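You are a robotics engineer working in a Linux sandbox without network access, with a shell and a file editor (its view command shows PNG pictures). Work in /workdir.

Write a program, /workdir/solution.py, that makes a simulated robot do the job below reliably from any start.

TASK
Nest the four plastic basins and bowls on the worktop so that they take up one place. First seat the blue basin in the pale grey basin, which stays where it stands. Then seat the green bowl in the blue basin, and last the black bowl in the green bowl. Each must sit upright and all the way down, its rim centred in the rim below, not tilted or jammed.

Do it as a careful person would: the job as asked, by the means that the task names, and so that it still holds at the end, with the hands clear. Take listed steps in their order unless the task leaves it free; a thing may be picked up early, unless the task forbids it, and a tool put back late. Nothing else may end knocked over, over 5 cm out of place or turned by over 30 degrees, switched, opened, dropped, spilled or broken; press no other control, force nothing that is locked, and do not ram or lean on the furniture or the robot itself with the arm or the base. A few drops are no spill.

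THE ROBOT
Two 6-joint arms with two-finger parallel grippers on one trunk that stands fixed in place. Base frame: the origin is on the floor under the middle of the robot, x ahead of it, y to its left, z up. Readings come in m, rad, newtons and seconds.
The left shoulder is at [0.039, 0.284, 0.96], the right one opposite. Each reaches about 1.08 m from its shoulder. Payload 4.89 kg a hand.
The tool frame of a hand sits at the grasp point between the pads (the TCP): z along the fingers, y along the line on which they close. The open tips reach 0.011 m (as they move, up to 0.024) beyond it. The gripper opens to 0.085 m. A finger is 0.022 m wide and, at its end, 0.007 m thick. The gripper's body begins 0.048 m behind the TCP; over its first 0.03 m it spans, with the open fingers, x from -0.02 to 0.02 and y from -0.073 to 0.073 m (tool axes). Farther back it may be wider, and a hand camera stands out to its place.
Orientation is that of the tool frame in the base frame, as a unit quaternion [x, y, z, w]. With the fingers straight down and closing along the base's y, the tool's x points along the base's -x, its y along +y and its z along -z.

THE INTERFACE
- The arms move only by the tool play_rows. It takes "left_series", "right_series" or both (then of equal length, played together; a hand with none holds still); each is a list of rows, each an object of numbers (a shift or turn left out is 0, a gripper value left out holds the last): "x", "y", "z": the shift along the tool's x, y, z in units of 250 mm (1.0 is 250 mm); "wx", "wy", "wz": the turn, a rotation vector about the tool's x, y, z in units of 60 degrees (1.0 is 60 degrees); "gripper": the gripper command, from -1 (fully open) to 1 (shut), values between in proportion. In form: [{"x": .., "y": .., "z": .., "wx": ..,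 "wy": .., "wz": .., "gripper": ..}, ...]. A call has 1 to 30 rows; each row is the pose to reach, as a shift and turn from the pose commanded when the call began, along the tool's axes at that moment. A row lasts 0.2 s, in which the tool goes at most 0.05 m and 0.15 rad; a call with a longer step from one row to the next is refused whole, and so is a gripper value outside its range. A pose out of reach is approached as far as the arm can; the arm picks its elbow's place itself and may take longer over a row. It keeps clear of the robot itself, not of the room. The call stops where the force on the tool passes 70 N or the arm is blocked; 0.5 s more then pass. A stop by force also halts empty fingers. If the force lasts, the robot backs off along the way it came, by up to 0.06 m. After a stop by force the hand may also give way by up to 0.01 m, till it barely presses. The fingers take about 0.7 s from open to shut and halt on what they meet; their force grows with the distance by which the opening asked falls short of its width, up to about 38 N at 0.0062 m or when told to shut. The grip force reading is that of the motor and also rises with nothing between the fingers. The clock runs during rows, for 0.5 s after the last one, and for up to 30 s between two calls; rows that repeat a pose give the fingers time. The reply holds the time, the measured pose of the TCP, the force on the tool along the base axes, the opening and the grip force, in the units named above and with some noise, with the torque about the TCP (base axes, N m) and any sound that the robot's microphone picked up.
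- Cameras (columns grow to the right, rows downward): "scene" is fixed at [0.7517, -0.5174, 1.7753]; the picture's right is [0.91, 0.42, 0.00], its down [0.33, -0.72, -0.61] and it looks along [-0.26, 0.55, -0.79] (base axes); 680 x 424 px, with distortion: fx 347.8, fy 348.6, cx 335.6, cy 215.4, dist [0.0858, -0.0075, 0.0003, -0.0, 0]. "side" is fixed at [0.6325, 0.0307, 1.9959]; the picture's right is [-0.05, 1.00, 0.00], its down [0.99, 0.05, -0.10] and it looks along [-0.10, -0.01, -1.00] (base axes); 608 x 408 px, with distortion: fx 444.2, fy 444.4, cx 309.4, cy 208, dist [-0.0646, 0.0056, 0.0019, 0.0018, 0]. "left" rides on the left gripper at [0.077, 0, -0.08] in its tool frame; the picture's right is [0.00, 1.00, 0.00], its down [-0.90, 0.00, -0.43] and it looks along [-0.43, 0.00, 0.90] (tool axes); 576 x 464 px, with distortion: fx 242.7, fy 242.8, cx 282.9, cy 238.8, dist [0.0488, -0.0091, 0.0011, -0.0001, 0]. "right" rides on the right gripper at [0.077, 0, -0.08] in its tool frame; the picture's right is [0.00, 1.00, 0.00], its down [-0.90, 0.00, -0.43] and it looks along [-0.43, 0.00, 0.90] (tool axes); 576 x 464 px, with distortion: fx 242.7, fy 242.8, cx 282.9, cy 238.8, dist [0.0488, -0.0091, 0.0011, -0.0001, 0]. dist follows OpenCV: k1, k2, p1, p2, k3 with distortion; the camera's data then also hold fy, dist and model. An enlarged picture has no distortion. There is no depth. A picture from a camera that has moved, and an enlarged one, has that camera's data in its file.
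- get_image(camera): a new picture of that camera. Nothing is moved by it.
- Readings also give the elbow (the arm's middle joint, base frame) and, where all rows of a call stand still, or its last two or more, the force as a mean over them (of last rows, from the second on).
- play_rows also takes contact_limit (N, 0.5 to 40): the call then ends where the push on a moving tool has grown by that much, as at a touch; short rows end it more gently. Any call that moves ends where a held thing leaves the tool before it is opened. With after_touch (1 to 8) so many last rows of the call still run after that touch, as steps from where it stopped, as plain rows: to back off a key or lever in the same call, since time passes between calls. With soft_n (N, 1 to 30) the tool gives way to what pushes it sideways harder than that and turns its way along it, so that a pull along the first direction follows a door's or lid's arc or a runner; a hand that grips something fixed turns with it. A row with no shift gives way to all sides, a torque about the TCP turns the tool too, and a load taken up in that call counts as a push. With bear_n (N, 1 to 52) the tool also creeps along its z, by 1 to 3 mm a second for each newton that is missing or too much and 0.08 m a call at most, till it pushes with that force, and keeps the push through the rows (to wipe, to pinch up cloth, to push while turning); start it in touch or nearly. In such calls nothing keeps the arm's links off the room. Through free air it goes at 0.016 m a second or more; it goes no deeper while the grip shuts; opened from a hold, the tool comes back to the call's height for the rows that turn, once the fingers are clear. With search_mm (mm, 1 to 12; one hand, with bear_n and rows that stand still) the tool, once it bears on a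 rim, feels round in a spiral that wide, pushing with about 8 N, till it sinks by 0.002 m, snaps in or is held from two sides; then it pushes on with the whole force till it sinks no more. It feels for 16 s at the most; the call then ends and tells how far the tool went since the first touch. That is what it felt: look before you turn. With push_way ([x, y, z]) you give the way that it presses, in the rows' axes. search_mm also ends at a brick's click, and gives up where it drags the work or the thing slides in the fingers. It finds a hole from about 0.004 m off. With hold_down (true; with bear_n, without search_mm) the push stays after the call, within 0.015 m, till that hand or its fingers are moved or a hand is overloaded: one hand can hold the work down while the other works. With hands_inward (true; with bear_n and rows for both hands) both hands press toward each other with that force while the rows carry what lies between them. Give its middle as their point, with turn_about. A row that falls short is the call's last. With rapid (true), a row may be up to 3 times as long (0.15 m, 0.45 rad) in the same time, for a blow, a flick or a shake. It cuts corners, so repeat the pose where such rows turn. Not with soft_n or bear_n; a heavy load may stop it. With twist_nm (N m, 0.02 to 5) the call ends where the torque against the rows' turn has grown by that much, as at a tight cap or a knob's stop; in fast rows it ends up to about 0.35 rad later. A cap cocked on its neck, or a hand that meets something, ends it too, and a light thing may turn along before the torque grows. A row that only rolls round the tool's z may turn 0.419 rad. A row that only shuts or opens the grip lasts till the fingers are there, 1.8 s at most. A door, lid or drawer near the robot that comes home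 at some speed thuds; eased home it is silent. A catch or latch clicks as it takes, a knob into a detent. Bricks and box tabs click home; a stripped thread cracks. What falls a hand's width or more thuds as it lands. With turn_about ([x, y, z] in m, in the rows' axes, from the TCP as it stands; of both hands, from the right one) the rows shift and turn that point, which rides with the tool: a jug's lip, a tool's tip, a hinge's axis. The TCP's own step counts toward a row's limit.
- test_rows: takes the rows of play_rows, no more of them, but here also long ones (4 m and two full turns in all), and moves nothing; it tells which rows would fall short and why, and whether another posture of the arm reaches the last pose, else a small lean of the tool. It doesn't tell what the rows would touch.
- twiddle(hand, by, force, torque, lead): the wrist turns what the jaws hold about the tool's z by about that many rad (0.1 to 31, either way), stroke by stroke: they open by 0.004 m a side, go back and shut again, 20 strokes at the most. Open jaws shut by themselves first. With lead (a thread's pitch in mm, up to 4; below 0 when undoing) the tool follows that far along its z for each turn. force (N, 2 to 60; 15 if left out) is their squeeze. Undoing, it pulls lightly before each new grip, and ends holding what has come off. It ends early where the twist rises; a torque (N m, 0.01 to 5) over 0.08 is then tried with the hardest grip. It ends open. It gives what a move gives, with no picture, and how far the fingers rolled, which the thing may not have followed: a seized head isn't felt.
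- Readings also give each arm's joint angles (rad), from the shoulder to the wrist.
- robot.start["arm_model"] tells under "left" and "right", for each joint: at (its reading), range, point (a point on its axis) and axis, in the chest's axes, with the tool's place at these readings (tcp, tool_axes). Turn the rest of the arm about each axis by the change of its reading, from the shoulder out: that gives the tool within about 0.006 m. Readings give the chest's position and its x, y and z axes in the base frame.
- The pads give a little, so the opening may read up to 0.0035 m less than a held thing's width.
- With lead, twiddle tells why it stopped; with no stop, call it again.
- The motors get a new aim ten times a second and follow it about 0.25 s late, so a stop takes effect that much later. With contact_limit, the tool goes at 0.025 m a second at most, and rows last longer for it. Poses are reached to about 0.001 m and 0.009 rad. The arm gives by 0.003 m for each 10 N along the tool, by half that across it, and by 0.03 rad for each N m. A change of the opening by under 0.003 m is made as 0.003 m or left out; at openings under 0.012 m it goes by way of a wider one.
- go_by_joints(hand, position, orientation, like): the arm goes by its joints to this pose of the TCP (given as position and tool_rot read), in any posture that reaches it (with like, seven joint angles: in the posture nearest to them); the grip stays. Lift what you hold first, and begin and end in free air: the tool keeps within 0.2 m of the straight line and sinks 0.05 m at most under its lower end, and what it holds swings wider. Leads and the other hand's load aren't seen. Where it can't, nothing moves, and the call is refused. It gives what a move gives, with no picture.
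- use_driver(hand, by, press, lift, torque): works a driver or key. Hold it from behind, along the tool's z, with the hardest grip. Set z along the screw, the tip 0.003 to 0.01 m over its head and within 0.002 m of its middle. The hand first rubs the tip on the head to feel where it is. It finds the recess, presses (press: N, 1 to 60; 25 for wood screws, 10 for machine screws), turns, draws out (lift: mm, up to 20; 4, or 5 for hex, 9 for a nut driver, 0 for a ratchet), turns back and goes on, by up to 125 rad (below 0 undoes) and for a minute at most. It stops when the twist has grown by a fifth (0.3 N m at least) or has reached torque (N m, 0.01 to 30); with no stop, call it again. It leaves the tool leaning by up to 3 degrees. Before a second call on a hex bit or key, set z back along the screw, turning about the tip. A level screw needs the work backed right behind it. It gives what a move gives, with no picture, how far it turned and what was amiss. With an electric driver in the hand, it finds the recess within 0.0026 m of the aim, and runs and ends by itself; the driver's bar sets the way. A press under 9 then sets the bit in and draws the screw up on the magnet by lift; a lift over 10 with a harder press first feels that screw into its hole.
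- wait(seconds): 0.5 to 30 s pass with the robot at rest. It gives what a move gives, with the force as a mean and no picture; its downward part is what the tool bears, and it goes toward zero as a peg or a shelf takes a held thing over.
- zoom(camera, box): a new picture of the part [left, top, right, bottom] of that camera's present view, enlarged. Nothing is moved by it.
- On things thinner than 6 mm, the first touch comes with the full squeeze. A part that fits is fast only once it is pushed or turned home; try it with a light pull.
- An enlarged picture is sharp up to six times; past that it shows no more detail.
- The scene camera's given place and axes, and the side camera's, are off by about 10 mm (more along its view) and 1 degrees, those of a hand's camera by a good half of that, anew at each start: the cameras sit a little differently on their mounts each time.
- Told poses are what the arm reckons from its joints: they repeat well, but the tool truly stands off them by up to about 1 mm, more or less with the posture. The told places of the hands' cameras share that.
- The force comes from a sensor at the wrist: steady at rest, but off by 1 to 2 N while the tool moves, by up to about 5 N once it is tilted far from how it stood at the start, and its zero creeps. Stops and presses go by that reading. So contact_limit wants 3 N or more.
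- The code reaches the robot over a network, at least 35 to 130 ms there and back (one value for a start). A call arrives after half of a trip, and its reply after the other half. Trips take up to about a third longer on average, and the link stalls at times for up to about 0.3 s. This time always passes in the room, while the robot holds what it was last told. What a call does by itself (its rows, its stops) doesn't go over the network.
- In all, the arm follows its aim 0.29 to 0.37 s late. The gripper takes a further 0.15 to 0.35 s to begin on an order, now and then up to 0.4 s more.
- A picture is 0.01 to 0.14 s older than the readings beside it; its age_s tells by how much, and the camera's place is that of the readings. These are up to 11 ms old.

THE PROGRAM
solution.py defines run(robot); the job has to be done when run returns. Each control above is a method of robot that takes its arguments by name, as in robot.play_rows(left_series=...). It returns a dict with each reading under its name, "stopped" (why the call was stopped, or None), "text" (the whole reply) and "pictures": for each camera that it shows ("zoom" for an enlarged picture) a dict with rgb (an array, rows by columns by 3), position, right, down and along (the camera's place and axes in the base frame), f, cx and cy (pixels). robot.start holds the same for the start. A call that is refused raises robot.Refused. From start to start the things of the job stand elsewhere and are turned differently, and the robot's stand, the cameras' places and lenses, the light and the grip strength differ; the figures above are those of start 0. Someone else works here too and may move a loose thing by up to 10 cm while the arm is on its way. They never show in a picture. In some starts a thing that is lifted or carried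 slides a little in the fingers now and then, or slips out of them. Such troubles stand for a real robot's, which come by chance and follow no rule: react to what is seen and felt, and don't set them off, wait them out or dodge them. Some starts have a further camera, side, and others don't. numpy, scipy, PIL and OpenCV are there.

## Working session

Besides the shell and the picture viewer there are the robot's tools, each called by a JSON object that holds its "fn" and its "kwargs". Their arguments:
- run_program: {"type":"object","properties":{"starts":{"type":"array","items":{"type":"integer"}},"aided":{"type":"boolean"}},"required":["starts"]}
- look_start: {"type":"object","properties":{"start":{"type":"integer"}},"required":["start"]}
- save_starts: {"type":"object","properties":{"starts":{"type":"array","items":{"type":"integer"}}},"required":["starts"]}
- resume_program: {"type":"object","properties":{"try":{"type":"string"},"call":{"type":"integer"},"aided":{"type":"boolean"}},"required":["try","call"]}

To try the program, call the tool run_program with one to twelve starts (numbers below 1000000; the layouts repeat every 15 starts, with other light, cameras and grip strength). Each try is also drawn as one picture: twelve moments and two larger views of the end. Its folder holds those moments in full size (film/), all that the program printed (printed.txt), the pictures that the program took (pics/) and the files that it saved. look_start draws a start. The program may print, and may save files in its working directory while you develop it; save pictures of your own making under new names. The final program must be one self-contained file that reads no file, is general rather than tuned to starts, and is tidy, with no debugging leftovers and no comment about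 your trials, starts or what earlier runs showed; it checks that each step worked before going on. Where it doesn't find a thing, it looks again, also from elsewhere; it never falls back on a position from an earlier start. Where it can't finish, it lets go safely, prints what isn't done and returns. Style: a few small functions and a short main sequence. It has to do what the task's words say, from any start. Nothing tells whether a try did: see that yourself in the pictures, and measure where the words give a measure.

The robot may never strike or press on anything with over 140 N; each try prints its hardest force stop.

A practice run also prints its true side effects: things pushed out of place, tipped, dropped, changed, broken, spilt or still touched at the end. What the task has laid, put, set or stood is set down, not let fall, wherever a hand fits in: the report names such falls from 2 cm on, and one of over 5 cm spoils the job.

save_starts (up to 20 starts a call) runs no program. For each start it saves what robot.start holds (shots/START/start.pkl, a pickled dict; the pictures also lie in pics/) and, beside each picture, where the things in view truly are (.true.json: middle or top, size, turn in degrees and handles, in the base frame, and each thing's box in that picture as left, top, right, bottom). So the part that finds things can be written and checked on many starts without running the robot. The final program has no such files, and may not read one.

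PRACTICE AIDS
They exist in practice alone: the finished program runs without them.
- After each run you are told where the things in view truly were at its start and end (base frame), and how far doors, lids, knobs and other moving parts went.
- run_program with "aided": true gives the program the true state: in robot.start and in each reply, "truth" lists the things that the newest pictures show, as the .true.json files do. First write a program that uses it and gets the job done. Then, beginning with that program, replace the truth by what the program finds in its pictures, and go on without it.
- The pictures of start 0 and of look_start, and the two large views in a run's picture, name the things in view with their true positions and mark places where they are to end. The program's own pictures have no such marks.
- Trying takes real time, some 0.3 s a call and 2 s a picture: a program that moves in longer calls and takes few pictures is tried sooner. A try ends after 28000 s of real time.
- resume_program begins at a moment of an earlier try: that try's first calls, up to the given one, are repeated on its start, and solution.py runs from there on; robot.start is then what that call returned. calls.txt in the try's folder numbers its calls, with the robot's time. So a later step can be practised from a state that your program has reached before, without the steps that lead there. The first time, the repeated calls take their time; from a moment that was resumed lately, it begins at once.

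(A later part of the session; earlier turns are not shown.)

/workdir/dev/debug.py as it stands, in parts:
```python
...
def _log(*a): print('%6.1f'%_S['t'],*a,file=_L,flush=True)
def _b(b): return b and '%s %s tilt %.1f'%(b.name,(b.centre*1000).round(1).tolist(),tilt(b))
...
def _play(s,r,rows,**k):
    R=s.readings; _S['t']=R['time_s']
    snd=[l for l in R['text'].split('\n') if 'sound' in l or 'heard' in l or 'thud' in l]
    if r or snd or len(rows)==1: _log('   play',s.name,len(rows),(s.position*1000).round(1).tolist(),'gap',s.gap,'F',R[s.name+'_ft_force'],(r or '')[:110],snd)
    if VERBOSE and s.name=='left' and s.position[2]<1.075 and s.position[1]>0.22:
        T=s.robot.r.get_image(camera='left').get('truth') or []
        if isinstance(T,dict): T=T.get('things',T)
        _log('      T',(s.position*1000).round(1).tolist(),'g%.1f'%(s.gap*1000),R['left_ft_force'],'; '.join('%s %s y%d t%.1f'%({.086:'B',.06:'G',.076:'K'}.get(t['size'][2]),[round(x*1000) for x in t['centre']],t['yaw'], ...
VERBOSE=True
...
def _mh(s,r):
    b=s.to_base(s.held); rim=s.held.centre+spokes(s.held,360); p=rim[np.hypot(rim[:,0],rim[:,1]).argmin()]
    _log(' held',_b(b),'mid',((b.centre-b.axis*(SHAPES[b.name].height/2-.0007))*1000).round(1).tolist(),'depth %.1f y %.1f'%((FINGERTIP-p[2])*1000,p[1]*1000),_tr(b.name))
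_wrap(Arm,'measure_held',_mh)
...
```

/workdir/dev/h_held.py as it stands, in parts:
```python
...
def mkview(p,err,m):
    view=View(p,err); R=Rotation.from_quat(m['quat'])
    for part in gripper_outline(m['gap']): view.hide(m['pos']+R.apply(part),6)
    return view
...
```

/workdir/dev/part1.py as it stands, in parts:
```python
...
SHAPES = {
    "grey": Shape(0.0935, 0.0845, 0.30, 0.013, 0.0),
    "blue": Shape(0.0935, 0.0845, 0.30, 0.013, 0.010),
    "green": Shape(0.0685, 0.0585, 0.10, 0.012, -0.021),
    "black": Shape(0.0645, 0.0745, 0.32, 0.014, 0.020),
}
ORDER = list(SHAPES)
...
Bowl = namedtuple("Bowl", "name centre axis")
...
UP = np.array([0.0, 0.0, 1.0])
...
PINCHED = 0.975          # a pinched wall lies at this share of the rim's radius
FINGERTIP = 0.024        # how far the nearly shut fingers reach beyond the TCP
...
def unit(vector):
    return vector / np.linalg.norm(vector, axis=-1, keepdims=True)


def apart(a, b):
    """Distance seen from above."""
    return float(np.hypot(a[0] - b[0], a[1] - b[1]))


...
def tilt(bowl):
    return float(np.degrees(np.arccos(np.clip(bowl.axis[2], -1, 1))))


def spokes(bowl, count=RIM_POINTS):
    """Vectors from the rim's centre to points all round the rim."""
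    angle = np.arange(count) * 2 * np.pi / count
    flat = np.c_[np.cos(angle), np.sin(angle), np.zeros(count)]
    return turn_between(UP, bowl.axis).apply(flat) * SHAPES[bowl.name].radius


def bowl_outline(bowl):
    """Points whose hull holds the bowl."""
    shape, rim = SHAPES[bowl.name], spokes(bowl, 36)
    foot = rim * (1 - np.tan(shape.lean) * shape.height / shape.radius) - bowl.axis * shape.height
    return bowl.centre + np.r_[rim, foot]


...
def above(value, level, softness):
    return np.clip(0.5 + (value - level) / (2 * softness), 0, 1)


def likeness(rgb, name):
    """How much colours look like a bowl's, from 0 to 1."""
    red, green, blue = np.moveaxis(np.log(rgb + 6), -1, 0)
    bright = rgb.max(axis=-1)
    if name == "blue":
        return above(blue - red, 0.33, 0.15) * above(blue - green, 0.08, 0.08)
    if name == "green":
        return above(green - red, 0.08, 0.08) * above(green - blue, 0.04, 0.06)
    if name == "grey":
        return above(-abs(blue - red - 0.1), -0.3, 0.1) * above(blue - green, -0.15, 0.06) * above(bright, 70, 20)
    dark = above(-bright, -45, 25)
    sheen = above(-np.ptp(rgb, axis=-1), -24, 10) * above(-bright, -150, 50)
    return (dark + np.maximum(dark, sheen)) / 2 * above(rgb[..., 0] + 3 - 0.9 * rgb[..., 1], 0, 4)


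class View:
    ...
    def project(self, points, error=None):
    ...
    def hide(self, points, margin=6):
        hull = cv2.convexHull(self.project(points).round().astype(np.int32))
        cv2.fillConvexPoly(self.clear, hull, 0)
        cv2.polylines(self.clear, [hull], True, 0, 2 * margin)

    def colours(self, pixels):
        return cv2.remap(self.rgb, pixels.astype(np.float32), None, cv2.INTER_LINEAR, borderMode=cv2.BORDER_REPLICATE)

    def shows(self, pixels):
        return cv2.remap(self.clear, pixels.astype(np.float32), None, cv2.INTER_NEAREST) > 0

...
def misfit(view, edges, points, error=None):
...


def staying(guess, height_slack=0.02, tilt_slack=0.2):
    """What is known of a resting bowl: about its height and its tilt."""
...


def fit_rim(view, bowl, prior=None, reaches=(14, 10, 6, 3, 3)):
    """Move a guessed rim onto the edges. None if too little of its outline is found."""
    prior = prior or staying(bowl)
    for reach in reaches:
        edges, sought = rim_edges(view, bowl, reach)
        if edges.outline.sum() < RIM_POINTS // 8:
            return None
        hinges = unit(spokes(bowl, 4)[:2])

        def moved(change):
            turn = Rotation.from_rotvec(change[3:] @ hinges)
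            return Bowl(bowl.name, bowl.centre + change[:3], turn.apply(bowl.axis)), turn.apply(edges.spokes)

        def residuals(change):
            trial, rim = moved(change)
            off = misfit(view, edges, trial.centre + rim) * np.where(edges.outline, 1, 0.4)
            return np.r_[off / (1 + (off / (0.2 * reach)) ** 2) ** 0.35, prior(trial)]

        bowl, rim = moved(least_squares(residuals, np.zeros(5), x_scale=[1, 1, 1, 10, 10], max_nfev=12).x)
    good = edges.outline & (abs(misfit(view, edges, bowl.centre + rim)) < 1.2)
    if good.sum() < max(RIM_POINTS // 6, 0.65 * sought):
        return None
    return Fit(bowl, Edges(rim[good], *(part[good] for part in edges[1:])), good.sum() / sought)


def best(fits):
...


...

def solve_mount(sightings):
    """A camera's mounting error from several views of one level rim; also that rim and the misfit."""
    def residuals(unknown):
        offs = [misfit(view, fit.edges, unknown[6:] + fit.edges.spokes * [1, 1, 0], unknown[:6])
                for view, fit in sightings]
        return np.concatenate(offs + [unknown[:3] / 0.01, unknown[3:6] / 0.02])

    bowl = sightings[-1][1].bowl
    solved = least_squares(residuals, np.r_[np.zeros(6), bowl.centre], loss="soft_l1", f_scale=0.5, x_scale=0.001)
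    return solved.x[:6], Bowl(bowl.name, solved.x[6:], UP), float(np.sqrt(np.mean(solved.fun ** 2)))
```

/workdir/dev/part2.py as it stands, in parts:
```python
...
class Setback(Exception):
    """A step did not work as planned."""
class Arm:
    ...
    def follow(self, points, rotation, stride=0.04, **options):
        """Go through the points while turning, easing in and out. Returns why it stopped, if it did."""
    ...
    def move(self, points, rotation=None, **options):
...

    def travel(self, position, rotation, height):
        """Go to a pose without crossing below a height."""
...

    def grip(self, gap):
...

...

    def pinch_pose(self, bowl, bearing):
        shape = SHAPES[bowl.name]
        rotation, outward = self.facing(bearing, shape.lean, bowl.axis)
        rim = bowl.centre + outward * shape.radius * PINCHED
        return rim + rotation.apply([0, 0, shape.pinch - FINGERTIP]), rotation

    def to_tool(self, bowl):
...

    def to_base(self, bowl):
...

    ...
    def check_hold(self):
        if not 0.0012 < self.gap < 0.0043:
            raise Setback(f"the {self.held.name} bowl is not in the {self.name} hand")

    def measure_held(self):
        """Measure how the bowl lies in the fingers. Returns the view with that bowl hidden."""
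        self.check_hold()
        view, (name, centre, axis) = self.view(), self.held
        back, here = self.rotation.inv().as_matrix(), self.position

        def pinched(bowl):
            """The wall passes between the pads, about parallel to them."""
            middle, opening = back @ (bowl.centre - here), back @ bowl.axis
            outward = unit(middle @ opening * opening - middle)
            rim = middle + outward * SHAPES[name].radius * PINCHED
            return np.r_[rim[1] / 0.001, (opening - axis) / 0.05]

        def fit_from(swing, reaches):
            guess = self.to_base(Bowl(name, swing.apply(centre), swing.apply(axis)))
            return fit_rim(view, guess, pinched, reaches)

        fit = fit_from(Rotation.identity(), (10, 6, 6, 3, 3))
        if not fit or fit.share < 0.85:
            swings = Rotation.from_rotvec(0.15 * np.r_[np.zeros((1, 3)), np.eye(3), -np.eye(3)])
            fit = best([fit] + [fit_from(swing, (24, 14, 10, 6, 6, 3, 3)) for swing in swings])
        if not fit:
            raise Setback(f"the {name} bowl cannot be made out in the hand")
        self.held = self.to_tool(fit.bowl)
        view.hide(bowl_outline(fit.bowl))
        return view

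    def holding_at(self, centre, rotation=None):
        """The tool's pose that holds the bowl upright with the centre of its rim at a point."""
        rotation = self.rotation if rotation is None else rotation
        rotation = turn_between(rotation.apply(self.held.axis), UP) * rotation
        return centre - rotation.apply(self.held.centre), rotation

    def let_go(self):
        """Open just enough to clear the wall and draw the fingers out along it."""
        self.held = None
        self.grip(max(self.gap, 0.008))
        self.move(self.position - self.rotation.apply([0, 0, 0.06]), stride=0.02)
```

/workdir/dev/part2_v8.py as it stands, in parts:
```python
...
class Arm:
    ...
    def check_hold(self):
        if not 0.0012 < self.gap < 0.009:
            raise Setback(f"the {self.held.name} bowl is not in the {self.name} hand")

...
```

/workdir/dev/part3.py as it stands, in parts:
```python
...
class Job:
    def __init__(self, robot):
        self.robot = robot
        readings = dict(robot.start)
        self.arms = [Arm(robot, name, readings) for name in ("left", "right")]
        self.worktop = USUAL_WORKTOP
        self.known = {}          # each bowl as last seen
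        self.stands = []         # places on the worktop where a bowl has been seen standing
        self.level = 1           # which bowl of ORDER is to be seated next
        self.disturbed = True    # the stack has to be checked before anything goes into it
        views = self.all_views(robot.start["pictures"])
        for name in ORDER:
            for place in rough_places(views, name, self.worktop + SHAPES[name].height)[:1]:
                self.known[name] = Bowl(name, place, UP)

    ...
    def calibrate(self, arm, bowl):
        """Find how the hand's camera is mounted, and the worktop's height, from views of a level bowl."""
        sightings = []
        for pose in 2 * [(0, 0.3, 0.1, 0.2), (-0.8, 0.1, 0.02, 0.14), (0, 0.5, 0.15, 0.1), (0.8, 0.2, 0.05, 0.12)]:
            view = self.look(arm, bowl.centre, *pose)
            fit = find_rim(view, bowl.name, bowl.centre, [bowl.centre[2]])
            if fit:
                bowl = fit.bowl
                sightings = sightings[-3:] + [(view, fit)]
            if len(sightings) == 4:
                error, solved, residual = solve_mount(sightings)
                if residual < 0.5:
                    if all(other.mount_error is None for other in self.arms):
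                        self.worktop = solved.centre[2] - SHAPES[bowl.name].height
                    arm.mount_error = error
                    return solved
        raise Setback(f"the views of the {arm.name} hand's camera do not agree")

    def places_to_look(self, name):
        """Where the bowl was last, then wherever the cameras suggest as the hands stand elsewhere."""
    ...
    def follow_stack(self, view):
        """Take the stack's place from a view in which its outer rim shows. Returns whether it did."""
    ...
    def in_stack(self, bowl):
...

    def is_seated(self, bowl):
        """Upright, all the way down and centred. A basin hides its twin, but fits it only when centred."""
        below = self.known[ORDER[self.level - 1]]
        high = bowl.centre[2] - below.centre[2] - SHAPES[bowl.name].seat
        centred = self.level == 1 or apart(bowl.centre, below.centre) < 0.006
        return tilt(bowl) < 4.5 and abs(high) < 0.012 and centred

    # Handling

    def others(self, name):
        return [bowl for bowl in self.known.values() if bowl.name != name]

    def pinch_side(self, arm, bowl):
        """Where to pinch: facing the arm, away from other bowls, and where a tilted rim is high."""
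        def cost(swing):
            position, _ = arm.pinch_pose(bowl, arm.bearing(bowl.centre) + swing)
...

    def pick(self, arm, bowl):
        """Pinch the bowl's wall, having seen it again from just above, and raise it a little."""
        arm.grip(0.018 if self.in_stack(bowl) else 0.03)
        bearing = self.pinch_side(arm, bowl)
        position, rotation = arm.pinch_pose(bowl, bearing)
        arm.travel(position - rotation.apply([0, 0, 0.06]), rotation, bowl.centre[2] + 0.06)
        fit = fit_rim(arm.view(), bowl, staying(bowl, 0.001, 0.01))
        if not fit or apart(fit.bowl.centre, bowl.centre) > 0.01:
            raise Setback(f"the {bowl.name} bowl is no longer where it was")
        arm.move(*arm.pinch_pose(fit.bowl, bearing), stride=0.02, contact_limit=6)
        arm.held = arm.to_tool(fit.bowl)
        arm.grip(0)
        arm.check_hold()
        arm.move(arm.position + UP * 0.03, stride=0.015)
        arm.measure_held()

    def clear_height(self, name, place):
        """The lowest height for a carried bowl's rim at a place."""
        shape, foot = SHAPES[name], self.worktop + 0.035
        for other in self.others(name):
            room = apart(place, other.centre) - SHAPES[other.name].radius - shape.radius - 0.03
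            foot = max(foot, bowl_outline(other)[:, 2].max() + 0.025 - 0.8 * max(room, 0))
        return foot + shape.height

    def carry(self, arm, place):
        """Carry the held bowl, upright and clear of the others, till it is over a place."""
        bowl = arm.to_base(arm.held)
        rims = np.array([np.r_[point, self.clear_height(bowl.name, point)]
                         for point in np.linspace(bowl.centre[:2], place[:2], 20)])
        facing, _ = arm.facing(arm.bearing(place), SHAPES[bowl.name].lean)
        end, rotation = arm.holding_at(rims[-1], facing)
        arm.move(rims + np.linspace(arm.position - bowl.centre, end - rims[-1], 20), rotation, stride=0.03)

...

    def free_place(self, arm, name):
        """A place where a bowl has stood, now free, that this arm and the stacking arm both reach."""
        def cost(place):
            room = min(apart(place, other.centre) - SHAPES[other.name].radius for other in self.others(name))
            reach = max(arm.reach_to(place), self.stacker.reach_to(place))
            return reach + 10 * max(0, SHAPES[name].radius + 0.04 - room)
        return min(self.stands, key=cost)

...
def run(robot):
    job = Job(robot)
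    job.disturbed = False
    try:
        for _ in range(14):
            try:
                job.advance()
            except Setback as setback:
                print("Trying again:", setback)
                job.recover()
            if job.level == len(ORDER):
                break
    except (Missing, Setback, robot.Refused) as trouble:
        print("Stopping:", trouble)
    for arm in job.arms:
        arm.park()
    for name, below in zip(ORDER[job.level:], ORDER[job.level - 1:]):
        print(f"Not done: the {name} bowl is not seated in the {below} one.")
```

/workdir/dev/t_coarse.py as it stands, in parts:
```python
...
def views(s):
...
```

```bash
cd /workdir/runs; cut -c1-250 009_start0/log.txt | tail -22; echo; grep -v "  T \|play" 009_start52/log.txt | cut -c1-200 | head -42; grep -h "play.* 1 \[" 008_start5/log.txt 008_start44/log.txt | grep -v "gap 0.0[23]\|gap 0.008" | cut -c1-100
```

```text
 314.6    play left 1 [553.0, -82.6, 969.1] gap 0.0037 F [0.3, 0.2, 0.2]  []
 316.4  held green [595.6, -134.4, 987.7] tilt 0.2 mid [595.7, -134.4, 959.2] depth 13.0 y 2.0  | green [596, -134, 960] t1
 316.4 pick done
 324.8 carry done
 324.8  held green [604.9, 390.7, 1076.9] tilt 0.3 mid [604.9, 390.9, 1048.3] depth 13.1 y 2.1  | green [605, 391, 1049] t0
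 324.8  stack True blue [605.0, 390.8, 992.4] tilt 0.4  | basin [604, 391, 953] t0; basin [604, 391, 943] t0
 330.8       T [538.9, 400.9, 1001.7] g3.7 [0.4, 0.2, 0.4] B [604, 391, 953] y146 t-0.0; G [605, 391, 963] y-47 t0.4; B [604, 391, 943] y146 t-0.0
 330.8  held green [605.7, 390.4, 990.4] tilt 0.1 mid [605.8, 390.4, 961.8] depth 12.8 y 1.9  | green [605, 391, 963] t0
 332.6       T [537.9, 401.7, 990.8] g3.7 [-0.4, 0.2, 0.0] B [604, 391, 953] y146 t-0.0; G [604, 391, 952] y-47 t-0.0; B [604, 391, 943] y146 t-0.0
 334.2    play left 6 [537.7, 401.2, 984.7] gap 0.0037 F [-0.3, 0.4, 1.4] stopped in row 4 (left hand): the force on the tool changed by as much as was asked; the commanded pose now li []
 334.2       T [537.7, 401.2, 984.7] g3.7 [-0.3, 0.4, 1.4] B [604, 391, 953] y146 t-0.0; G [604, 391, 946] y-47 t0.8; B [604, 391, 943] y146 t-0.0
 336.1    play left 1 [537.7, 401.3, 985.2] gap 0.0081 F [0.3, 0.8, 1.9]  []
 336.1       T [537.7, 401.3, 985.2] g8.1 [0.3, 0.8, 1.9] B [601, 390, 953] y145 t-0.0; G [602, 390, 947] y-48 t1.2; B [601, 390, 943] y145 t-0.0
 338.2       T [531.5, 402.1, 1044.2] g8.1 [0.3, 0.3, -0.3] B [601, 390, 953] y145 t-0.0; G [600, 390, 946] y-48 t3.3; B [601, 390, 943] y145 t-0.0
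 338.2 seat done
 341.2    play left 1 [525.6, 394.5, 1093.6] gap 0.0301 F [0.5, 0.4, -0.2]  []
 341.2  stack True blue [601.8, 390.1, 992.4] tilt 0.4  | basin [601, 390, 953] t0; basin [601, 390, 943] t0
 341.2 located green [602.0, 390.2, 973.7] tilt 2.8 | outer blue [601.8, 390.1, 992.4] tilt 0.4  | basin [601, 390, 953] t0; green [600, 390, 946] t2; black [594, -300, 938] t0; basin [601, 390, 943] t0
 341.2 SEATED? True green tilt 2.8 high 2.3 off 0.3
 341.2 >> The green bowl is seated.
 346.4 >> Not done: the black bowl is not seated in the green one.
 346.4 end cpu 6.7

  21.5 calibrated left [2.6, -0.5, -5.6, 2.5, 0.6, -0.3] grey [635.2, 309.2, 984.5] tilt 0.0 top 0.9000
  26.1 located grey [635.0, 309.2, 985.0] tilt 0.3 | outer grey [635.0, 309.2, 985.0] tilt 0.3  | basin [604, 44, 943] t0; green [620, -308, 930] t0; black [571, -523, 938] t0; basin [635, 309, 943] t
  29.6 located blue [605.1, 43.8, 984.1] tilt 0.6 | outer grey [635.0, 309.2, 985.0] tilt 0.3  | basin [604, 44, 943] t0; green [620, -308, 930] t0; black [571, -523, 938] t0; basin [635, 309, 943] t0
  39.0  held blue [601.7, 41.6, 1012.9] tilt 1.5 mid [601.4, 42.6, 971.3] depth 14.3 y 2.7  | basin [601, 42, 971] t1; basin [635, 309, 943] t0
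  39.0 pick done
  43.3 carry done
  43.3  held blue [634.5, 309.8, 1093.2] tilt 0.4 mid [634.2, 309.6, 1051.7] depth 14.3 y 2.5  | basin [634, 309, 1052] t0; basin [635, 309, 943] t0
  43.3  stack True grey [635.4, 309.2, 985.0] tilt 0.3  | basin [634, 309, 1052] t0; basin [635, 309, 943] t0
  48.8 !! measure_held Setback('the blue bowl cannot be made out in the hand')
  48.8 !! seat Setback('the blue bowl cannot be made out in the hand')
  48.8 >> Trying again: the blue bowl cannot be made out in the hand
  53.8 carry done
  53.8  held blue [605.3, 43.6, 1054.1] tilt 0.5 mid [605.0, 43.8, 1012.5] depth 14.5 y 2.7  | basin [605, 43, 1013] t0; basin [635, 309, 943] t0
  62.0 set_down done
  62.0 recover done
  64.8 located blue [607.0, 43.3, 984.5] tilt 0.6 | outer grey [635.4, 309.2, 985.0] tilt 0.3  | basin [606, 43, 943] t0; green [620, -308, 930] t0; black [571, -523, 938] t0; basin [635, 309, 943] t0
  68.0 located grey [635.2, 309.0, 984.8] tilt 0.2 | outer grey [635.2, 309.0, 984.8] tilt 0.2  | basin [606, 43, 943] t0; green [620, -308, 930] t0; black [571, -523, 938] t0; basin [635, 309, 943] t
  71.1 located blue [607.0, 43.1, 984.4] tilt 0.6 | outer grey [635.2, 309.0, 984.8] tilt 0.2  | basin [606, 43, 943] t0; green [620, -308, 930] t0; black [571, -523, 938] t0; basin [635, 309, 943] t0
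  80.7  held blue [605.9, 43.1, 1012.6] tilt 1.1 mid [605.4, 43.7, 971.1] depth 14.1 y 2.6  | basin [605, 43, 971] t1; basin [635, 309, 943] t0
  80.7 pick done
  85.0 carry done
  85.0  held blue [634.6, 309.2, 1093.5] tilt 0.2 mid [634.5, 309.2, 1052.0] depth 13.9 y 2.6  | basin [634, 309, 1052] t0; basin [635, 309, 943] t0
  85.0  stack True grey [635.1, 309.2, 984.8] tilt 0.2  | basin [634, 309, 1052] t0; basin [635, 309, 943] t0
  90.5 !! measure_held Setback('the blue bowl cannot be made out in the hand')
  90.5 !! seat Setback('the blue bowl cannot be made out in the hand')
  90.5 >> Trying again: the blue bowl cannot be made out in the hand
  95.3 carry done
  95.3  held blue [605.7, 44.6, 1054.2] tilt 0.4 mid [605.4, 44.7, 1012.7] depth 13.9 y 2.7  | basin [605, 45, 1013] t0; basin [635, 309, 943] t0
 103.6 set_down done
 103.6 recover done
 106.4 located blue [606.3, 43.0, 984.1] tilt 0.6 | outer grey [635.1, 309.2, 984.8] tilt 0.2  | basin [605, 43, 943] t0; green [620, -308, 930] t0; black [571, -523, 938] t0; basin [635, 309, 943] t0
 109.7 located grey [634.9, 308.9, 984.9] tilt 0.3 | outer grey [634.9, 308.9, 984.9] tilt 0.3  | basin [605, 43, 943] t0; green [620, -308, 930] t0; black [571, -523, 938] t0; basin [635, 309, 943] t
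 112.8 located blue [606.1, 42.7, 984.3] tilt 0.6 | outer grey [634.9, 308.9, 984.9] tilt 0.3  | basin [605, 43, 943] t0; green [620, -308, 930] t0; black [571, -523, 938] t0; basin [635, 309, 943] t0
 122.4  held blue [604.7, 42.9, 1013.5] tilt 1.0 mid [604.2, 43.4, 971.9] depth 14.0 y 2.7  | basin [604, 43, 972] t1; basin [635, 309, 943] t0
 122.4 pick done
 126.4 carry done
 126.4  held blue [635.2, 309.0, 1094.8] tilt 0.2 mid [635.3, 309.1, 1053.2] depth 13.7 y 2.3  | basin [635, 309, 1053] t0; basin [635, 309, 943] t0
 126.4  stack True grey [635.6, 309.0, 984.9] tilt 0.3  | basin [635, 309, 1053] t0; basin [635, 309, 943] t0
 132.4  held blue [635.5, 308.9, 1014.3] tilt 0.5 mid [635.1, 308.7, 972.7] depth 13.2 y 2.7  | basin [635, 309, 973] t1; basin [635, 309, 943] t0
 136.4 probe -15 5.9
 141.1 probe -10 2.8
 145.9 probe -5 2.1
  37.5    play left 1 [634.2, 88.1, 993.9] gap 0.0028 F [0.2, 0.4, 2.7]  []
  94.7    play right 1 [640.3, -377.1, 971.4] gap 0.0028 F [0.0, 0.2, 0.4]  []
 127.6    play left 1 [656.0, 74.6, 973.9] gap 0.0028 F [-0.4, 0.0, 0.4]  []
 168.2    play right 1 [703.6, -561.0, 982.1] gap 0.0028 F [-0.6, 0.0, 1.0]  []
 177.7    play right 1 [663.4, -2.6, 1027.7] gap 0.0028 F [0.5, 0.5, -0.7]  []
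 203.4    play left 1 [655.3, 70.8, 983.1] gap 0.0035 F [0.4, -0.5, 0.9]  []
  38.1    play left 1 [636.2, 162.9, 995.7] gap 0.0027 F [-0.4, -0.6, 1.3]  []
  95.0    play right 1 [683.6, -194.2, 973.5] gap 0.0032 F [0.2, 0.8, 1.2]  []
 127.3    play left 1 [659.2, 151.4, 973.8] gap 0.0027 F [0.0, 0.0, 0.6]  []
 167.9    play right 1 [616.4, -478.6, 983.7] gap 0.0027 F [0.8, 2.0, 1.2]  []
 177.4    play right 1 [671.3, 78.9, 1032.2] gap 0.0027 F [0.2, 1.3, -0.7]  []
 203.5    play left 1 [660.0, 149.2, 984.6] gap 0.0027 F [0.0, -0.5, 1.1]  []
```

```bash
cd /workdir/dev; grep "probe\|green" ../runs/009_start52/log.txt | grep -v "located [gb][rl][eu][ye]" | cut -c1-170 | head -16; python3 show.py 009_start52:43.3,48.8,90.5,132.4 008_start44:216 008_start5:215
```

```text
 136.4 probe -15 5.9
 141.1 probe -10 2.8
 145.9 probe -5 2.1
 150.5 probe 0 4.9
 155.0 probe 5 7.0
 159.7 probe 10 7.4
 164.2 probe 15 6.5
 198.5 calibrated right [2.1, 6.6, 19.3, -6.1, -4.5, -2.3] green [620.6, -307.2, 963.0] tilt 0.0 top 0.9000
 206.8 !! pick Setback('the green bowl is no longer where it was')
 206.8 >> Trying again: the green bowl is no longer where it was
 222.7 !! pick Setback('the green bowl is not in the right hand')
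 222.7 >> Trying again: the green bowl is not in the right hand
 237.2 !! pick Setback('the green bowl is not in the right hand')
 237.2 >> Trying again: the green bowl is not in the right hand
 253.5  held green [588.8, -343.1, 994.0] tilt 0.2 mid [588.7, -343.1, 965.4] depth 13.8 y -1.6  | green [588, -345, 960] t0
 259.2  held green [604.8, 43.8, 1016.2] tilt 0.6 mid [604.8, 43.5, 987.7] depth 14.5 y -1.1  | green [605, 42, 982] t1
```

View /workdir/dev/m.png

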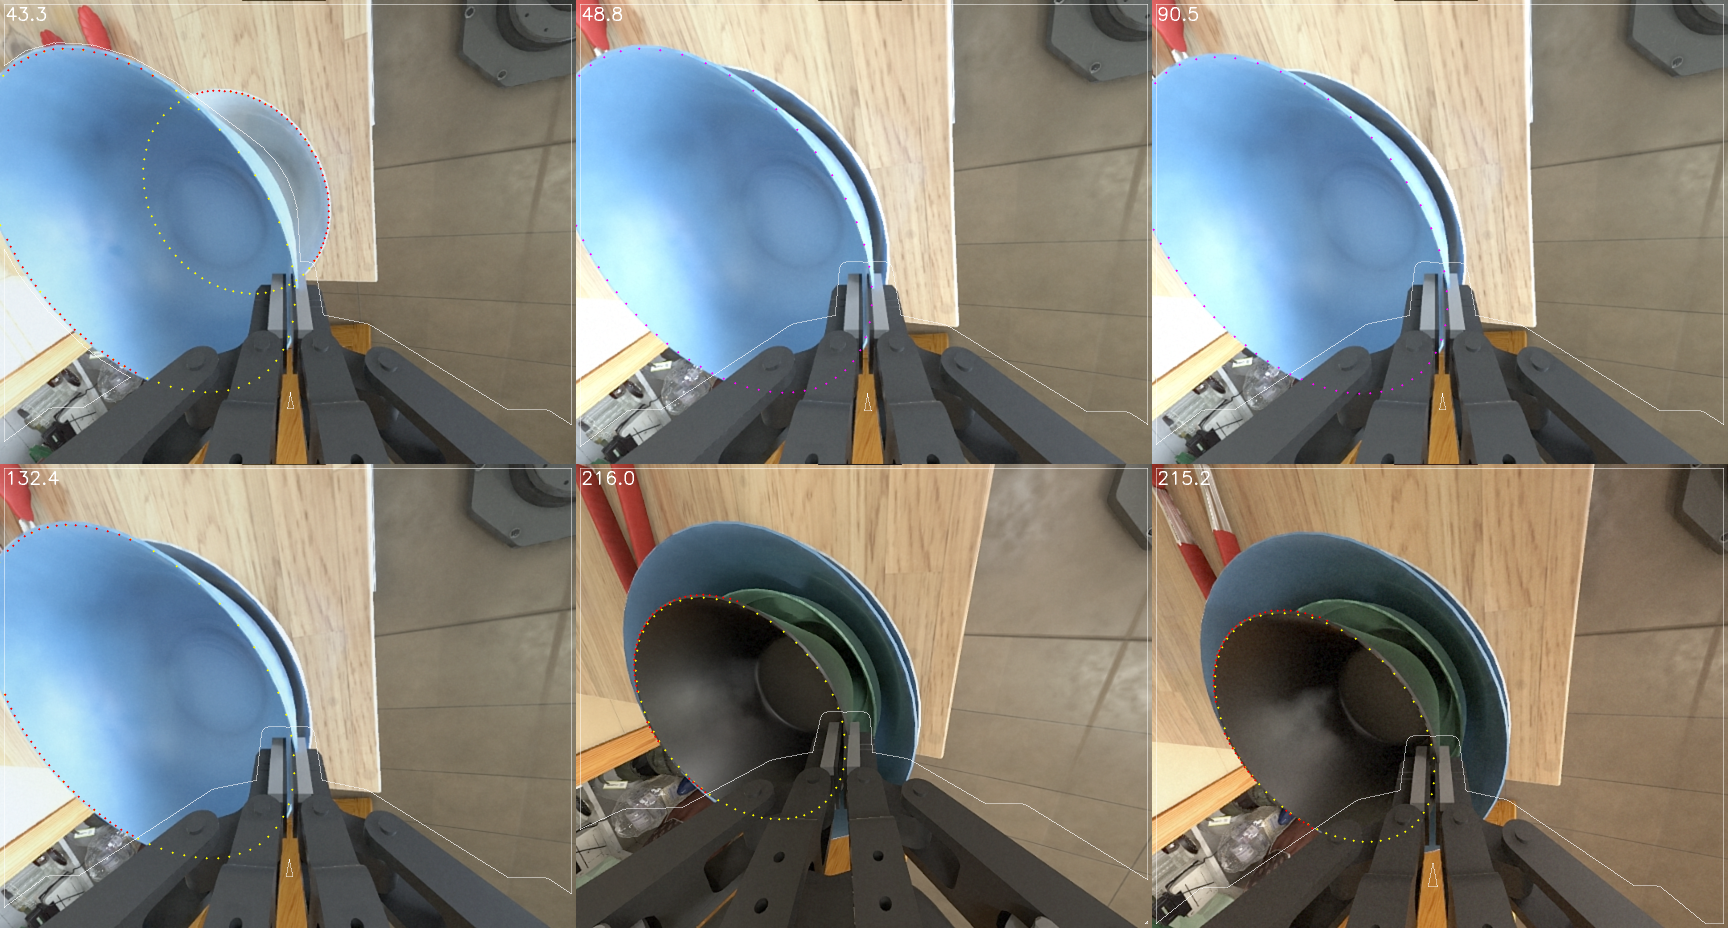

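```bash
cd /workdir/dev; python3 - <<'E'
import pickle,numpy as np
from h_held import *
for run,t in (('009_start52',48.8),('008_start44',216),('008_start0',301.2)):
    V=pickle.load(open(f'../runs/{run}/views.pkl','rb')); v=min(V,key=lambda v:abs(v[0]-t)); m=v[4]
    view=mkview(v[1],v[2],m); b=Bowl(*([f[2][0] for f in v[3] if f[2]] or [v[3][0][0]])[0])
    px=view.project(b.centre+spokes(b,40)); c=px.mean(0); n=unit(px-c); ok=view.shows(px[None])[0]
    print(run)
    for p,k,o in zip(px,n,ok):
        if o:
            col=view.colours(np.array([[p-3*k,p+9*k]]))[0]; print(p.round(),col.round().astype(int).tolist(),likeness(col,b.name).round(2))
E
```

```text
009_start52
[ 22. 267.] [[178, 245, 255], [251, 240, 211]] [0.13 0.  ]
[ 35. 286.] [[186, 252, 255], [254, 249, 223]] [0.03 0.  ]
[ 50. 303.] [[189, 254, 255], [255, 255, 255]] [0. 0.]
[ 65. 320.] [[186, 251, 254], [255, 255, 255]] [0.03 0.  ]
[ 80. 334.] [[183, 248, 255], [255, 244, 175]] [0.09 0.  ]
[ 96. 348.] [[164, 233, 255], [56, 59, 54]] [0.45 0.  ]
[113. 359.] [[145, 215, 254], [96, 103, 113]] [1. 0.]
[130. 370.] [[123, 191, 255], [80, 81, 82]] [1. 0.]
[284. 233.] [[79, 127, 174], [132, 174, 195]] [1.   0.44]
[269. 198.] [[72, 114, 162], [176, 236, 255]] [1.   0.27]
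[248. 163.] [[62, 102, 151], [164, 224, 254]] [1.   0.61]
[221. 129.] [[57, 98, 149], [39, 56, 74]] [1. 1.]
[188.  99.] [[99, 146, 191], [59, 77, 97]] [1.   0.91]
[153.  75.] [[94, 146, 197], [228, 243, 242]] [1. 0.]
[118.  58.] [[103, 156, 212], [227, 208, 173]] [1. 0.]
[84. 50.] [[125, 179, 238], [222, 205, 169]] [1. 0.]
[53. 49.] [[124, 186, 250], [193, 154, 120]] [1. 0.]
[28. 57.] [[124, 189, 253], [182, 132, 126]] [1. 0.]
[ 8. 70.] [[125, 192, 254], [150, 133, 112]] [1. 0.]
[ 10. 247.] [[164, 234, 255], [247, 231, 202]] [0.42 0.  ]
008_start44
[ 68. 248.] [[60, 59, 53], [212, 178, 125]] [0.6 0. ]
[ 75. 263.] [[62, 60, 55], [132, 82, 36]] [0.58 0.  ]
[ 83. 277.] [[60, 59, 54], [201, 121, 52]] [0.6 0. ]
[ 92. 290.] [[64, 63, 59], [44, 44, 35]] [0.56 0.76]
[102. 302.] [[79, 78, 75], [26, 25, 19]] [0.5  0.94]
[113. 314.] [[90, 89, 86], [17, 21, 36]] [0.5  0.51]
[125. 324.] [[80, 79, 76], [40, 22, 15]] [0.5  0.61]
[262. 244.] [[24, 21, 16], [53, 64, 52]] [0.96 0.19]
[253. 223.] [[27, 23, 18], [49, 57, 46]] [0.93 0.37]
[241. 203.] [[28, 25, 18], [44, 53, 42]] [0.92 0.3 ]
[225. 184.] [[25, 22, 16], [43, 55, 41]] [0.95 0.07]
[207. 167.] [[4, 3, 1], [54, 73, 56]] [1. 0.]
[188. 153.] [[7, 5, 3], [21, 34, 23]] [1. 0.]
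[167. 142.] [[15, 11, 8], [29, 45, 34]] [1. 0.]
[147. 136.] [[19, 15, 10], [14, 26, 30]] [1. 0.]
[127. 133.] [[21, 16, 11], [25, 39, 49]] [0.99 0.  ]
[109. 135.] [[20, 14, 9], [32, 49, 62]] [1. 0.]
[ 94. 140.] [[26, 19, 14], [37, 55, 69]] [0.94 0.  ]
[ 81. 148.] [[28, 22, 15], [42, 61, 78]] [0.92 0.  ]
[ 71. 159.] [[33, 26, 18], [47, 68, 86]] [0.83 0.  ]
[ 65. 172.] [[34, 29, 22], [55, 78, 99]] [0.86 0.  ]
[ 61. 186.] [[37, 32, 26], [62, 87, 110]] [0.83 0.  ]
[ 59. 201.] [[41, 38, 32], [67, 86, 103]] [0.79 0.  ]
[ 60. 217.] [[47, 44, 38], [167, 141, 109]] [0.73 0.  ]
[ 63. 232.] [[57, 55, 49], [182, 148, 104]] [0.63 0.  ]
008_start0
[ 54. 230.] [[52, 50, 46], [63, 62, 57]] [0.68 0.57]
[ 57. 245.] [[39, 34, 33], [28, 33, 55]] [0.81 0.17]
[ 63. 261.] [[50, 35, 32], [46, 27, 24]] [0.62 0.53]
[ 70. 276.] [[54, 38, 35], [53, 32, 28]] [0.54 0.39]
[ 78. 291.] [[58, 40, 36], [70, 46, 43]] [0.44 0.17]
[ 88. 305.] [[65, 51, 38], [55, 46, 39]] [0.21 0.6 ]
[ 99. 318.] [[86, 54, 24], [100, 60, 20]] [0. 0.]
[110. 330.] [[112, 68, 30], [123, 70, 23]] [0. 0.]
[123. 341.] [[127, 80, 34], [146, 90, 33]] [0. 0.]
[136. 350.] [[141, 89, 38], [152, 94, 34]] [0. 0.]
[266. 254.] [[32, 31, 30], [50, 65, 62]] [0.88 0.  ]
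[253. 232.] [[40, 38, 37], [46, 60, 56]] [0.8 0. ]
[237. 211.] [[38, 37, 36], [42, 57, 52]] [0.82 0.  ]
[218. 192.] [[40, 37, 34], [46, 65, 58]] [0.8 0. ]
[196. 175.] [[32, 32, 31], [49, 73, 65]] [0.88 0.  ]
[174. 162.] [[46, 48, 46], [38, 54, 44]] [0.72 0.  ]
[151. 153.] [[51, 51, 48], [53, 76, 66]] [0.69 0.  ]
[129. 149.] [[57, 59, 59], [31, 48, 64]] [0.61 0.  ]
[109. 149.] [[60, 66, 72], [41, 63, 86]] [0.5 0. ]
[ 91. 153.] [[63, 70, 79], [49, 73, 101]] [0.39 0.  ]
[ 77. 161.] [[76, 85, 97], [56, 82, 114]] [0.28 0.  ]
[ 66. 171.] [[84, 94, 107], [167, 145, 128]] [0.23 0.  ]
[ 59. 184.] [[175, 138, 108], [218, 170, 121]] [0. 0.]
[ 54. 198.] [[67, 60, 53], [147, 112, 81]] [0.53 0.  ]
[ 53. 214.] [[58, 57, 54], [71, 71, 70]] [0.62 0.5 ]
```

```bash
cd /workdir/dev; python3 - <<'E'
s=open('part1.py').read()
s=s.replace('0.10, 0.012, -0.021','0.10, 0.010, -0.021').replace('0.32, 0.014, 0.020','0.32, 0.012, 0.020')
s=s.replace('''        return above(blue - red, 0.33, 0.15) * above(blue - green, 0.08, 0.08)
''','''        glare = above(rgb[..., 2], 245, 8) * above(blue - red, 0.2, 0.08)
        return np.maximum(glare, above(blue - red, 0.33, 0.15) * above(blue - green, 0.08, 0.08))
''')
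s=s.replace("def fit_rim(view, bowl, prior=None, reaches=(14, 10, 6, 3, 3)):","def fit_rim(view, bowl, prior=None, reaches=(14, 10, 6, 3, 3), least_share=0.65):").replace("0.65 * sought","least_share * sought")
s=s.replace('''def solve_mount(sightings):
    """A camera's mounting error from several views of one level rim; also that rim and the misfit."""
    def residuals(unknown):
        offs = [misfit(view, fit.edges, unknown[6:] + fit.edges.spokes * [1, 1, 0], unknown[:6])
                for view, fit in sightings]
        return np.concatenate(offs + [unknown[:3] / 0.01, unknown[3:6] / 0.02])

    bowl = sightings[-1][1].bowl
    solved = least_squares(residuals, np.r_[np.zeros(6), bowl.centre], loss="soft_l1", f_scale=0.5, x_scale=0.001)
    return solved.x[:6], Bowl(bowl.name, solved.x[6:], UP), float(np.sqrt(np.mean(solved.fun ** 2)))
''','''def solve_mount(sightings, height=None):
    """A camera's mounting error from several views of one level rim; also that rim and the misfit."""
    def centre(unknown):
        return np.r_[unknown[6:8], height or unknown[8]]

    def residuals(unknown):
        offs = [misfit(view, fit.edges, centre(unknown) + fit.edges.spokes * [1, 1, 0], unknown[:6])
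                for view, fit in sightings]
        return np.concatenate(offs + [unknown[:3] / 0.01, unknown[3:6] / 0.02])

    bowl = sightings[-1][1].bowl
    solved = least_squares(residuals, np.r_[np.zeros(6), bowl.centre], loss="soft_l1", f_scale=0.5, x_scale=0.001)
    return solved.x[:6], Bowl(bowl.name, centre(solved.x), UP), float(np.sqrt(np.mean(solved.fun ** 2)))
''')
open('part1.py','w').write(s)

s=open('part2.py').read()
s=s.replace("0.0012 < self.gap < 0.0043","0.0012 < self.gap < 0.009")
s=s.replace('''    def pinch_pose(self, bowl, bearing):
        shape = SHAPES[bowl.name]
        rotation, outward = self.facing(bearing, shape.lean, bowl.axis)
        rim = bowl.centre + outward * shape.radius * PINCHED
        return rim + rotation.apply([0, 0, shape.pinch - FINGERTIP]), rotation
''','''    def pinch_pose(self, bowl, bearing, depth=0.0):
        shape = SHAPES[bowl.name]
        rotation, outward = self.facing(bearing, shape.lean, bowl.axis)
        rim = bowl.centre + outward * shape.radius * PINCHED
        return rim + rotation.apply([0, 0, depth - FINGERTIP]), rotation
''')
a=s.index("    def measure_held(self):"); b=s.index("    def holding_at(")
s=s[:a]+'''    def measure_held(self):
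        """Measure how the bowl lies in the fingers. Returns the view with that bowl hidden, and whether it showed."""
        self.check_hold()
        view, (name, centre, axis) = self.view(), self.held
        back, here = self.rotation.inv().as_matrix(), self.position

        def pinched(bowl):
            """The wall passes between the pads, and the bowl lies about as it did."""
            middle, opening = back @ (bowl.centre - here), back @ bowl.axis
            rim = middle + unit(middle @ opening * opening - middle) * SHAPES[name].radius * PINCHED
            return np.r_[rim[1] / 0.001, (middle - centre) / 0.01, (opening - axis) / 0.05]

        def fit_from(swing, reaches):
            guess = self.to_base(Bowl(name, swing.apply(centre), swing.apply(axis)))
            return fit_rim(view, guess, pinched, reaches, least_share=0.5)

        fit = fit_from(Rotation.identity(), (10, 6, 6, 3, 3))
        if not fit or fit.share < 0.85:
            swings = Rotation.from_rotvec(0.15 * np.r_[np.zeros((1, 3)), np.eye(3), -np.eye(3)])
            fit = best([fit] + [fit_from(swing, (24, 14, 10, 6, 6, 3, 3)) for swing in swings])
        if fit:
            self.held = self.to_tool(fit.bowl)
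        view.hide(bowl_outline(self.to_base(self.held)))
        return view, bool(fit)

'''+s[b:]
s=s.replace('''        """Open just enough to clear the wall and draw the fingers out along it."""
        self.held = None
        self.grip(max(self.gap, 0.008))
        self.move(self.position - self.rotation.apply([0, 0, 0.06]), stride=0.02)''','''        """Open just enough to clear the wall and draw the fingers out, slightly away from it."""
        self.held = None
        self.grip(max(self.gap + 0.0035, 0.007))
        self.move(self.position + self.rotation.apply([0, 0.006 * self.side, -0.06]), stride=0.015)''')
open('part2.py','w').write(s)

s=open('part3.py').read()
s=s.replace('''                error, solved, residual = solve_mount(sightings)
                if residual < 0.5:
                    if all(other.mount_error is None for other in self.arms):
                        self.worktop = solved.centre[2] - SHAPES[bowl.name].height
                    arm.mount_error = error
''','''                error, solved, residual = solve_mount(sightings)
                standing = self.worktop + SHAPES[bowl.name].height
                if residual < 0.5:
                    if all(other.mount_error is None for other in self.arms):
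                        self.worktop += solved.centre[2] - standing
                    elif abs(solved.centre[2] - standing) < 0.008:
                        error, solved, _ = solve_mount(sightings, standing)
                    arm.mount_error = error
''')
a=s.index("    def is_seated("); b=s.index("    # Handling")
s=s[:a]+'''    def is_seated(self, bowl):
        """Upright, all the way down and centred. A basin hides its twin, but fits it only when centred."""
        below = self.known[ORDER[self.level - 1]]
        high = bowl.centre[2] - below.centre[2] - SHAPES[bowl.name].seat
        off = 0 if self.level == 1 else apart(bowl.centre, below.centre)
        leeway = 1 if self.tries[bowl.name] < 3 else 1.6
        return max(tilt(bowl) / 4, abs(high) / 0.007, off / 0.006) < leeway

'''+s[b:]
s=s.replace('''        self.disturbed = True    # the stack has to be checked before anything goes into it
''','''        self.disturbed = False   # the stack has to be checked again before anything goes into it
        self.tries = dict.fromkeys(ORDER, 0)
''').replace("    job.disturbed = False\n","")
a=s.index("    def pick("); b=s.index("    def clear_height(")
s=s[:a]+'''    def pick(self, arm, bowl):
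        """Pinch the bowl's wall, having seen it again from just above, and raise it a little."""
        cramped = self.in_stack(bowl)
        bearing, depth = self.pinch_side(arm, bowl), SHAPES[bowl.name].pinch - 0.002 * cramped
        position, rotation = arm.pinch_pose(bowl, bearing, depth - 0.06)
        arm.travel(position, rotation, bowl.centre[2] + 0.06)
        fit = fit_rim(arm.view(), bowl, staying(bowl, 0.001, 0.01), least_share=0.5)
        if not fit or apart(fit.bowl.centre, bowl.centre) > 0.01:
            raise Setback(f"the {bowl.name} bowl is no longer where it was")
        if cramped:
            arm.grip(0.013)
        arm.move(*arm.pinch_pose(fit.bowl, bearing, depth), stride=0.02, contact_limit=6)
        arm.held = arm.to_tool(fit.bowl)
        arm.grip(0)
        arm.check_hold()
        arm.move(arm.position + UP * 0.03, stride=0.015)
        arm.measure_held()

'''+s[b:]
a=s.index("    def carry("); b=s.index("    def free_place(")
s=s[:a]+'''    def carry(self, arm, place, swing=0.0):
        """Carry the held bowl, upright and clear of the others, till it is over a place."""
        bowl = arm.to_base(arm.held)
        rims = np.array([np.r_[point, self.clear_height(bowl.name, point)]
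                         for point in np.linspace(bowl.centre[:2], place[:2], 20)])
        facing, _ = arm.facing(arm.bearing(place) + swing, SHAPES[bowl.name].lean)
        end, rotation = arm.holding_at(rims[-1], facing)
        arm.move(rims + np.linspace(arm.position - bowl.centre, end - rims[-1], 20), rotation, stride=0.03)

    def lower(self, arm, centre):
        """Lower the held bowl till it touches, and let go if that is where its rim should end."""
        touched = arm.follow(*arm.holding_at(centre - UP * 0.01), stride=0.006, contact_limit=3.5)
        arm.check_hold()
        bowl = self.known[arm.held.name] = arm.to_base(arm.held)
        if not touched or bowl.centre[2] - centre[2] > 0.014:
            raise Setback(f"the {bowl.name} bowl did not come to rest where it should")
        arm.let_go()

    def seat_place(self, rise=0.0):
        """Where the rim of the bowl whose turn it is belongs, or a point above that."""
        return self.known[ORDER[self.level - 1]].centre + UP * (SHAPES[ORDER[self.level]].seat + rise)

    def enter_stack(self, arm):
        """Centre the held bowl over the rim below, looking at both, and bring it down to just above its seat."""
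        for swing in (0.0, 0.0, 0.4, 0.4, -0.4):
            self.carry(arm, self.seat_place(), swing)
            view, measured = arm.measure_held()
            stack_seen, bowl = self.follow_stack(view), arm.to_base(arm.held)
            if measured and stack_seen and apart(bowl.centre, self.seat_place()) < 0.015:
                arm.move(*arm.holding_at(np.r_[self.seat_place()[:2], bowl.centre[2]]), stride=0.02)
                if not arm.follow(*arm.holding_at(self.seat_place(0.02)), stride=0.02, contact_limit=5):
                    return
        raise Setback(f"the {arm.held.name} bowl could not be brought into the stack")

    def turn_till_lowest(self, arm):
        """A basin sinks right into its twin only at turns 30 degrees apart: feel for such a turn."""
        start, over = arm.rotation, self.seat_place(0.016)
        angles, heights = np.radians(np.arange(-12.5, 15, 5)), []
        for angle in angles:
            arm.move(*arm.holding_at(over, Rotation.from_rotvec(angle * UP) * start))
            arm.follow(*arm.holding_at(self.seat_place()), stride=0.004, contact_limit=3)
            arm.check_hold()
            heights.append(arm.to_base(arm.held).centre[2])
            arm.move(*arm.holding_at(over))
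        lowest = np.angle(-np.sum(heights * np.exp(12j * angles))) / 12
        _log("probe", ((np.array(heights) - self.seat_place()[2]) * 1000).round(1).tolist(), np.degrees(lowest).round(1))
        arm.move(*arm.holding_at(over, Rotation.from_rotvec(lowest * UP) * start))

    def seat(self, arm):
        self.disturbed = True
        self.enter_stack(arm)
        self.follow_stack(arm.measure_held()[0])
        if self.level == 1:
            self.turn_till_lowest(arm)
        else:
            arm.move(*arm.holding_at(self.seat_place(0.01)), stride=0.01, contact_limit=5)
        self.lower(arm, self.seat_place())
        self.tries[ORDER[self.level]] += 1

'''+s[b:]
s=s.replace("range(14)","range(20)")
open('part3.py','w').write(s)
s=open('debug.py').read()
s=s.replace("_log(' held',_b(b),","_log(' held',r[1],_b(b),")
s=s.replace("if VERBOSE and s.name=='left' and s.position[2]<1.075 and s.position[1]>0.22:","if VERBOSE and s.name=='left' and s.position[2]<1.075 and s.position[1]>0.22 and not (s.held and s.held.name=='blue'):")
open('debug.py','w').write(s)
E
cat part1.py part2.py part3.py debug.py > ../solution.py; python3 -c "import ast;ast.parse(open('../solution.py').read())"
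```

```text
(no output)
```

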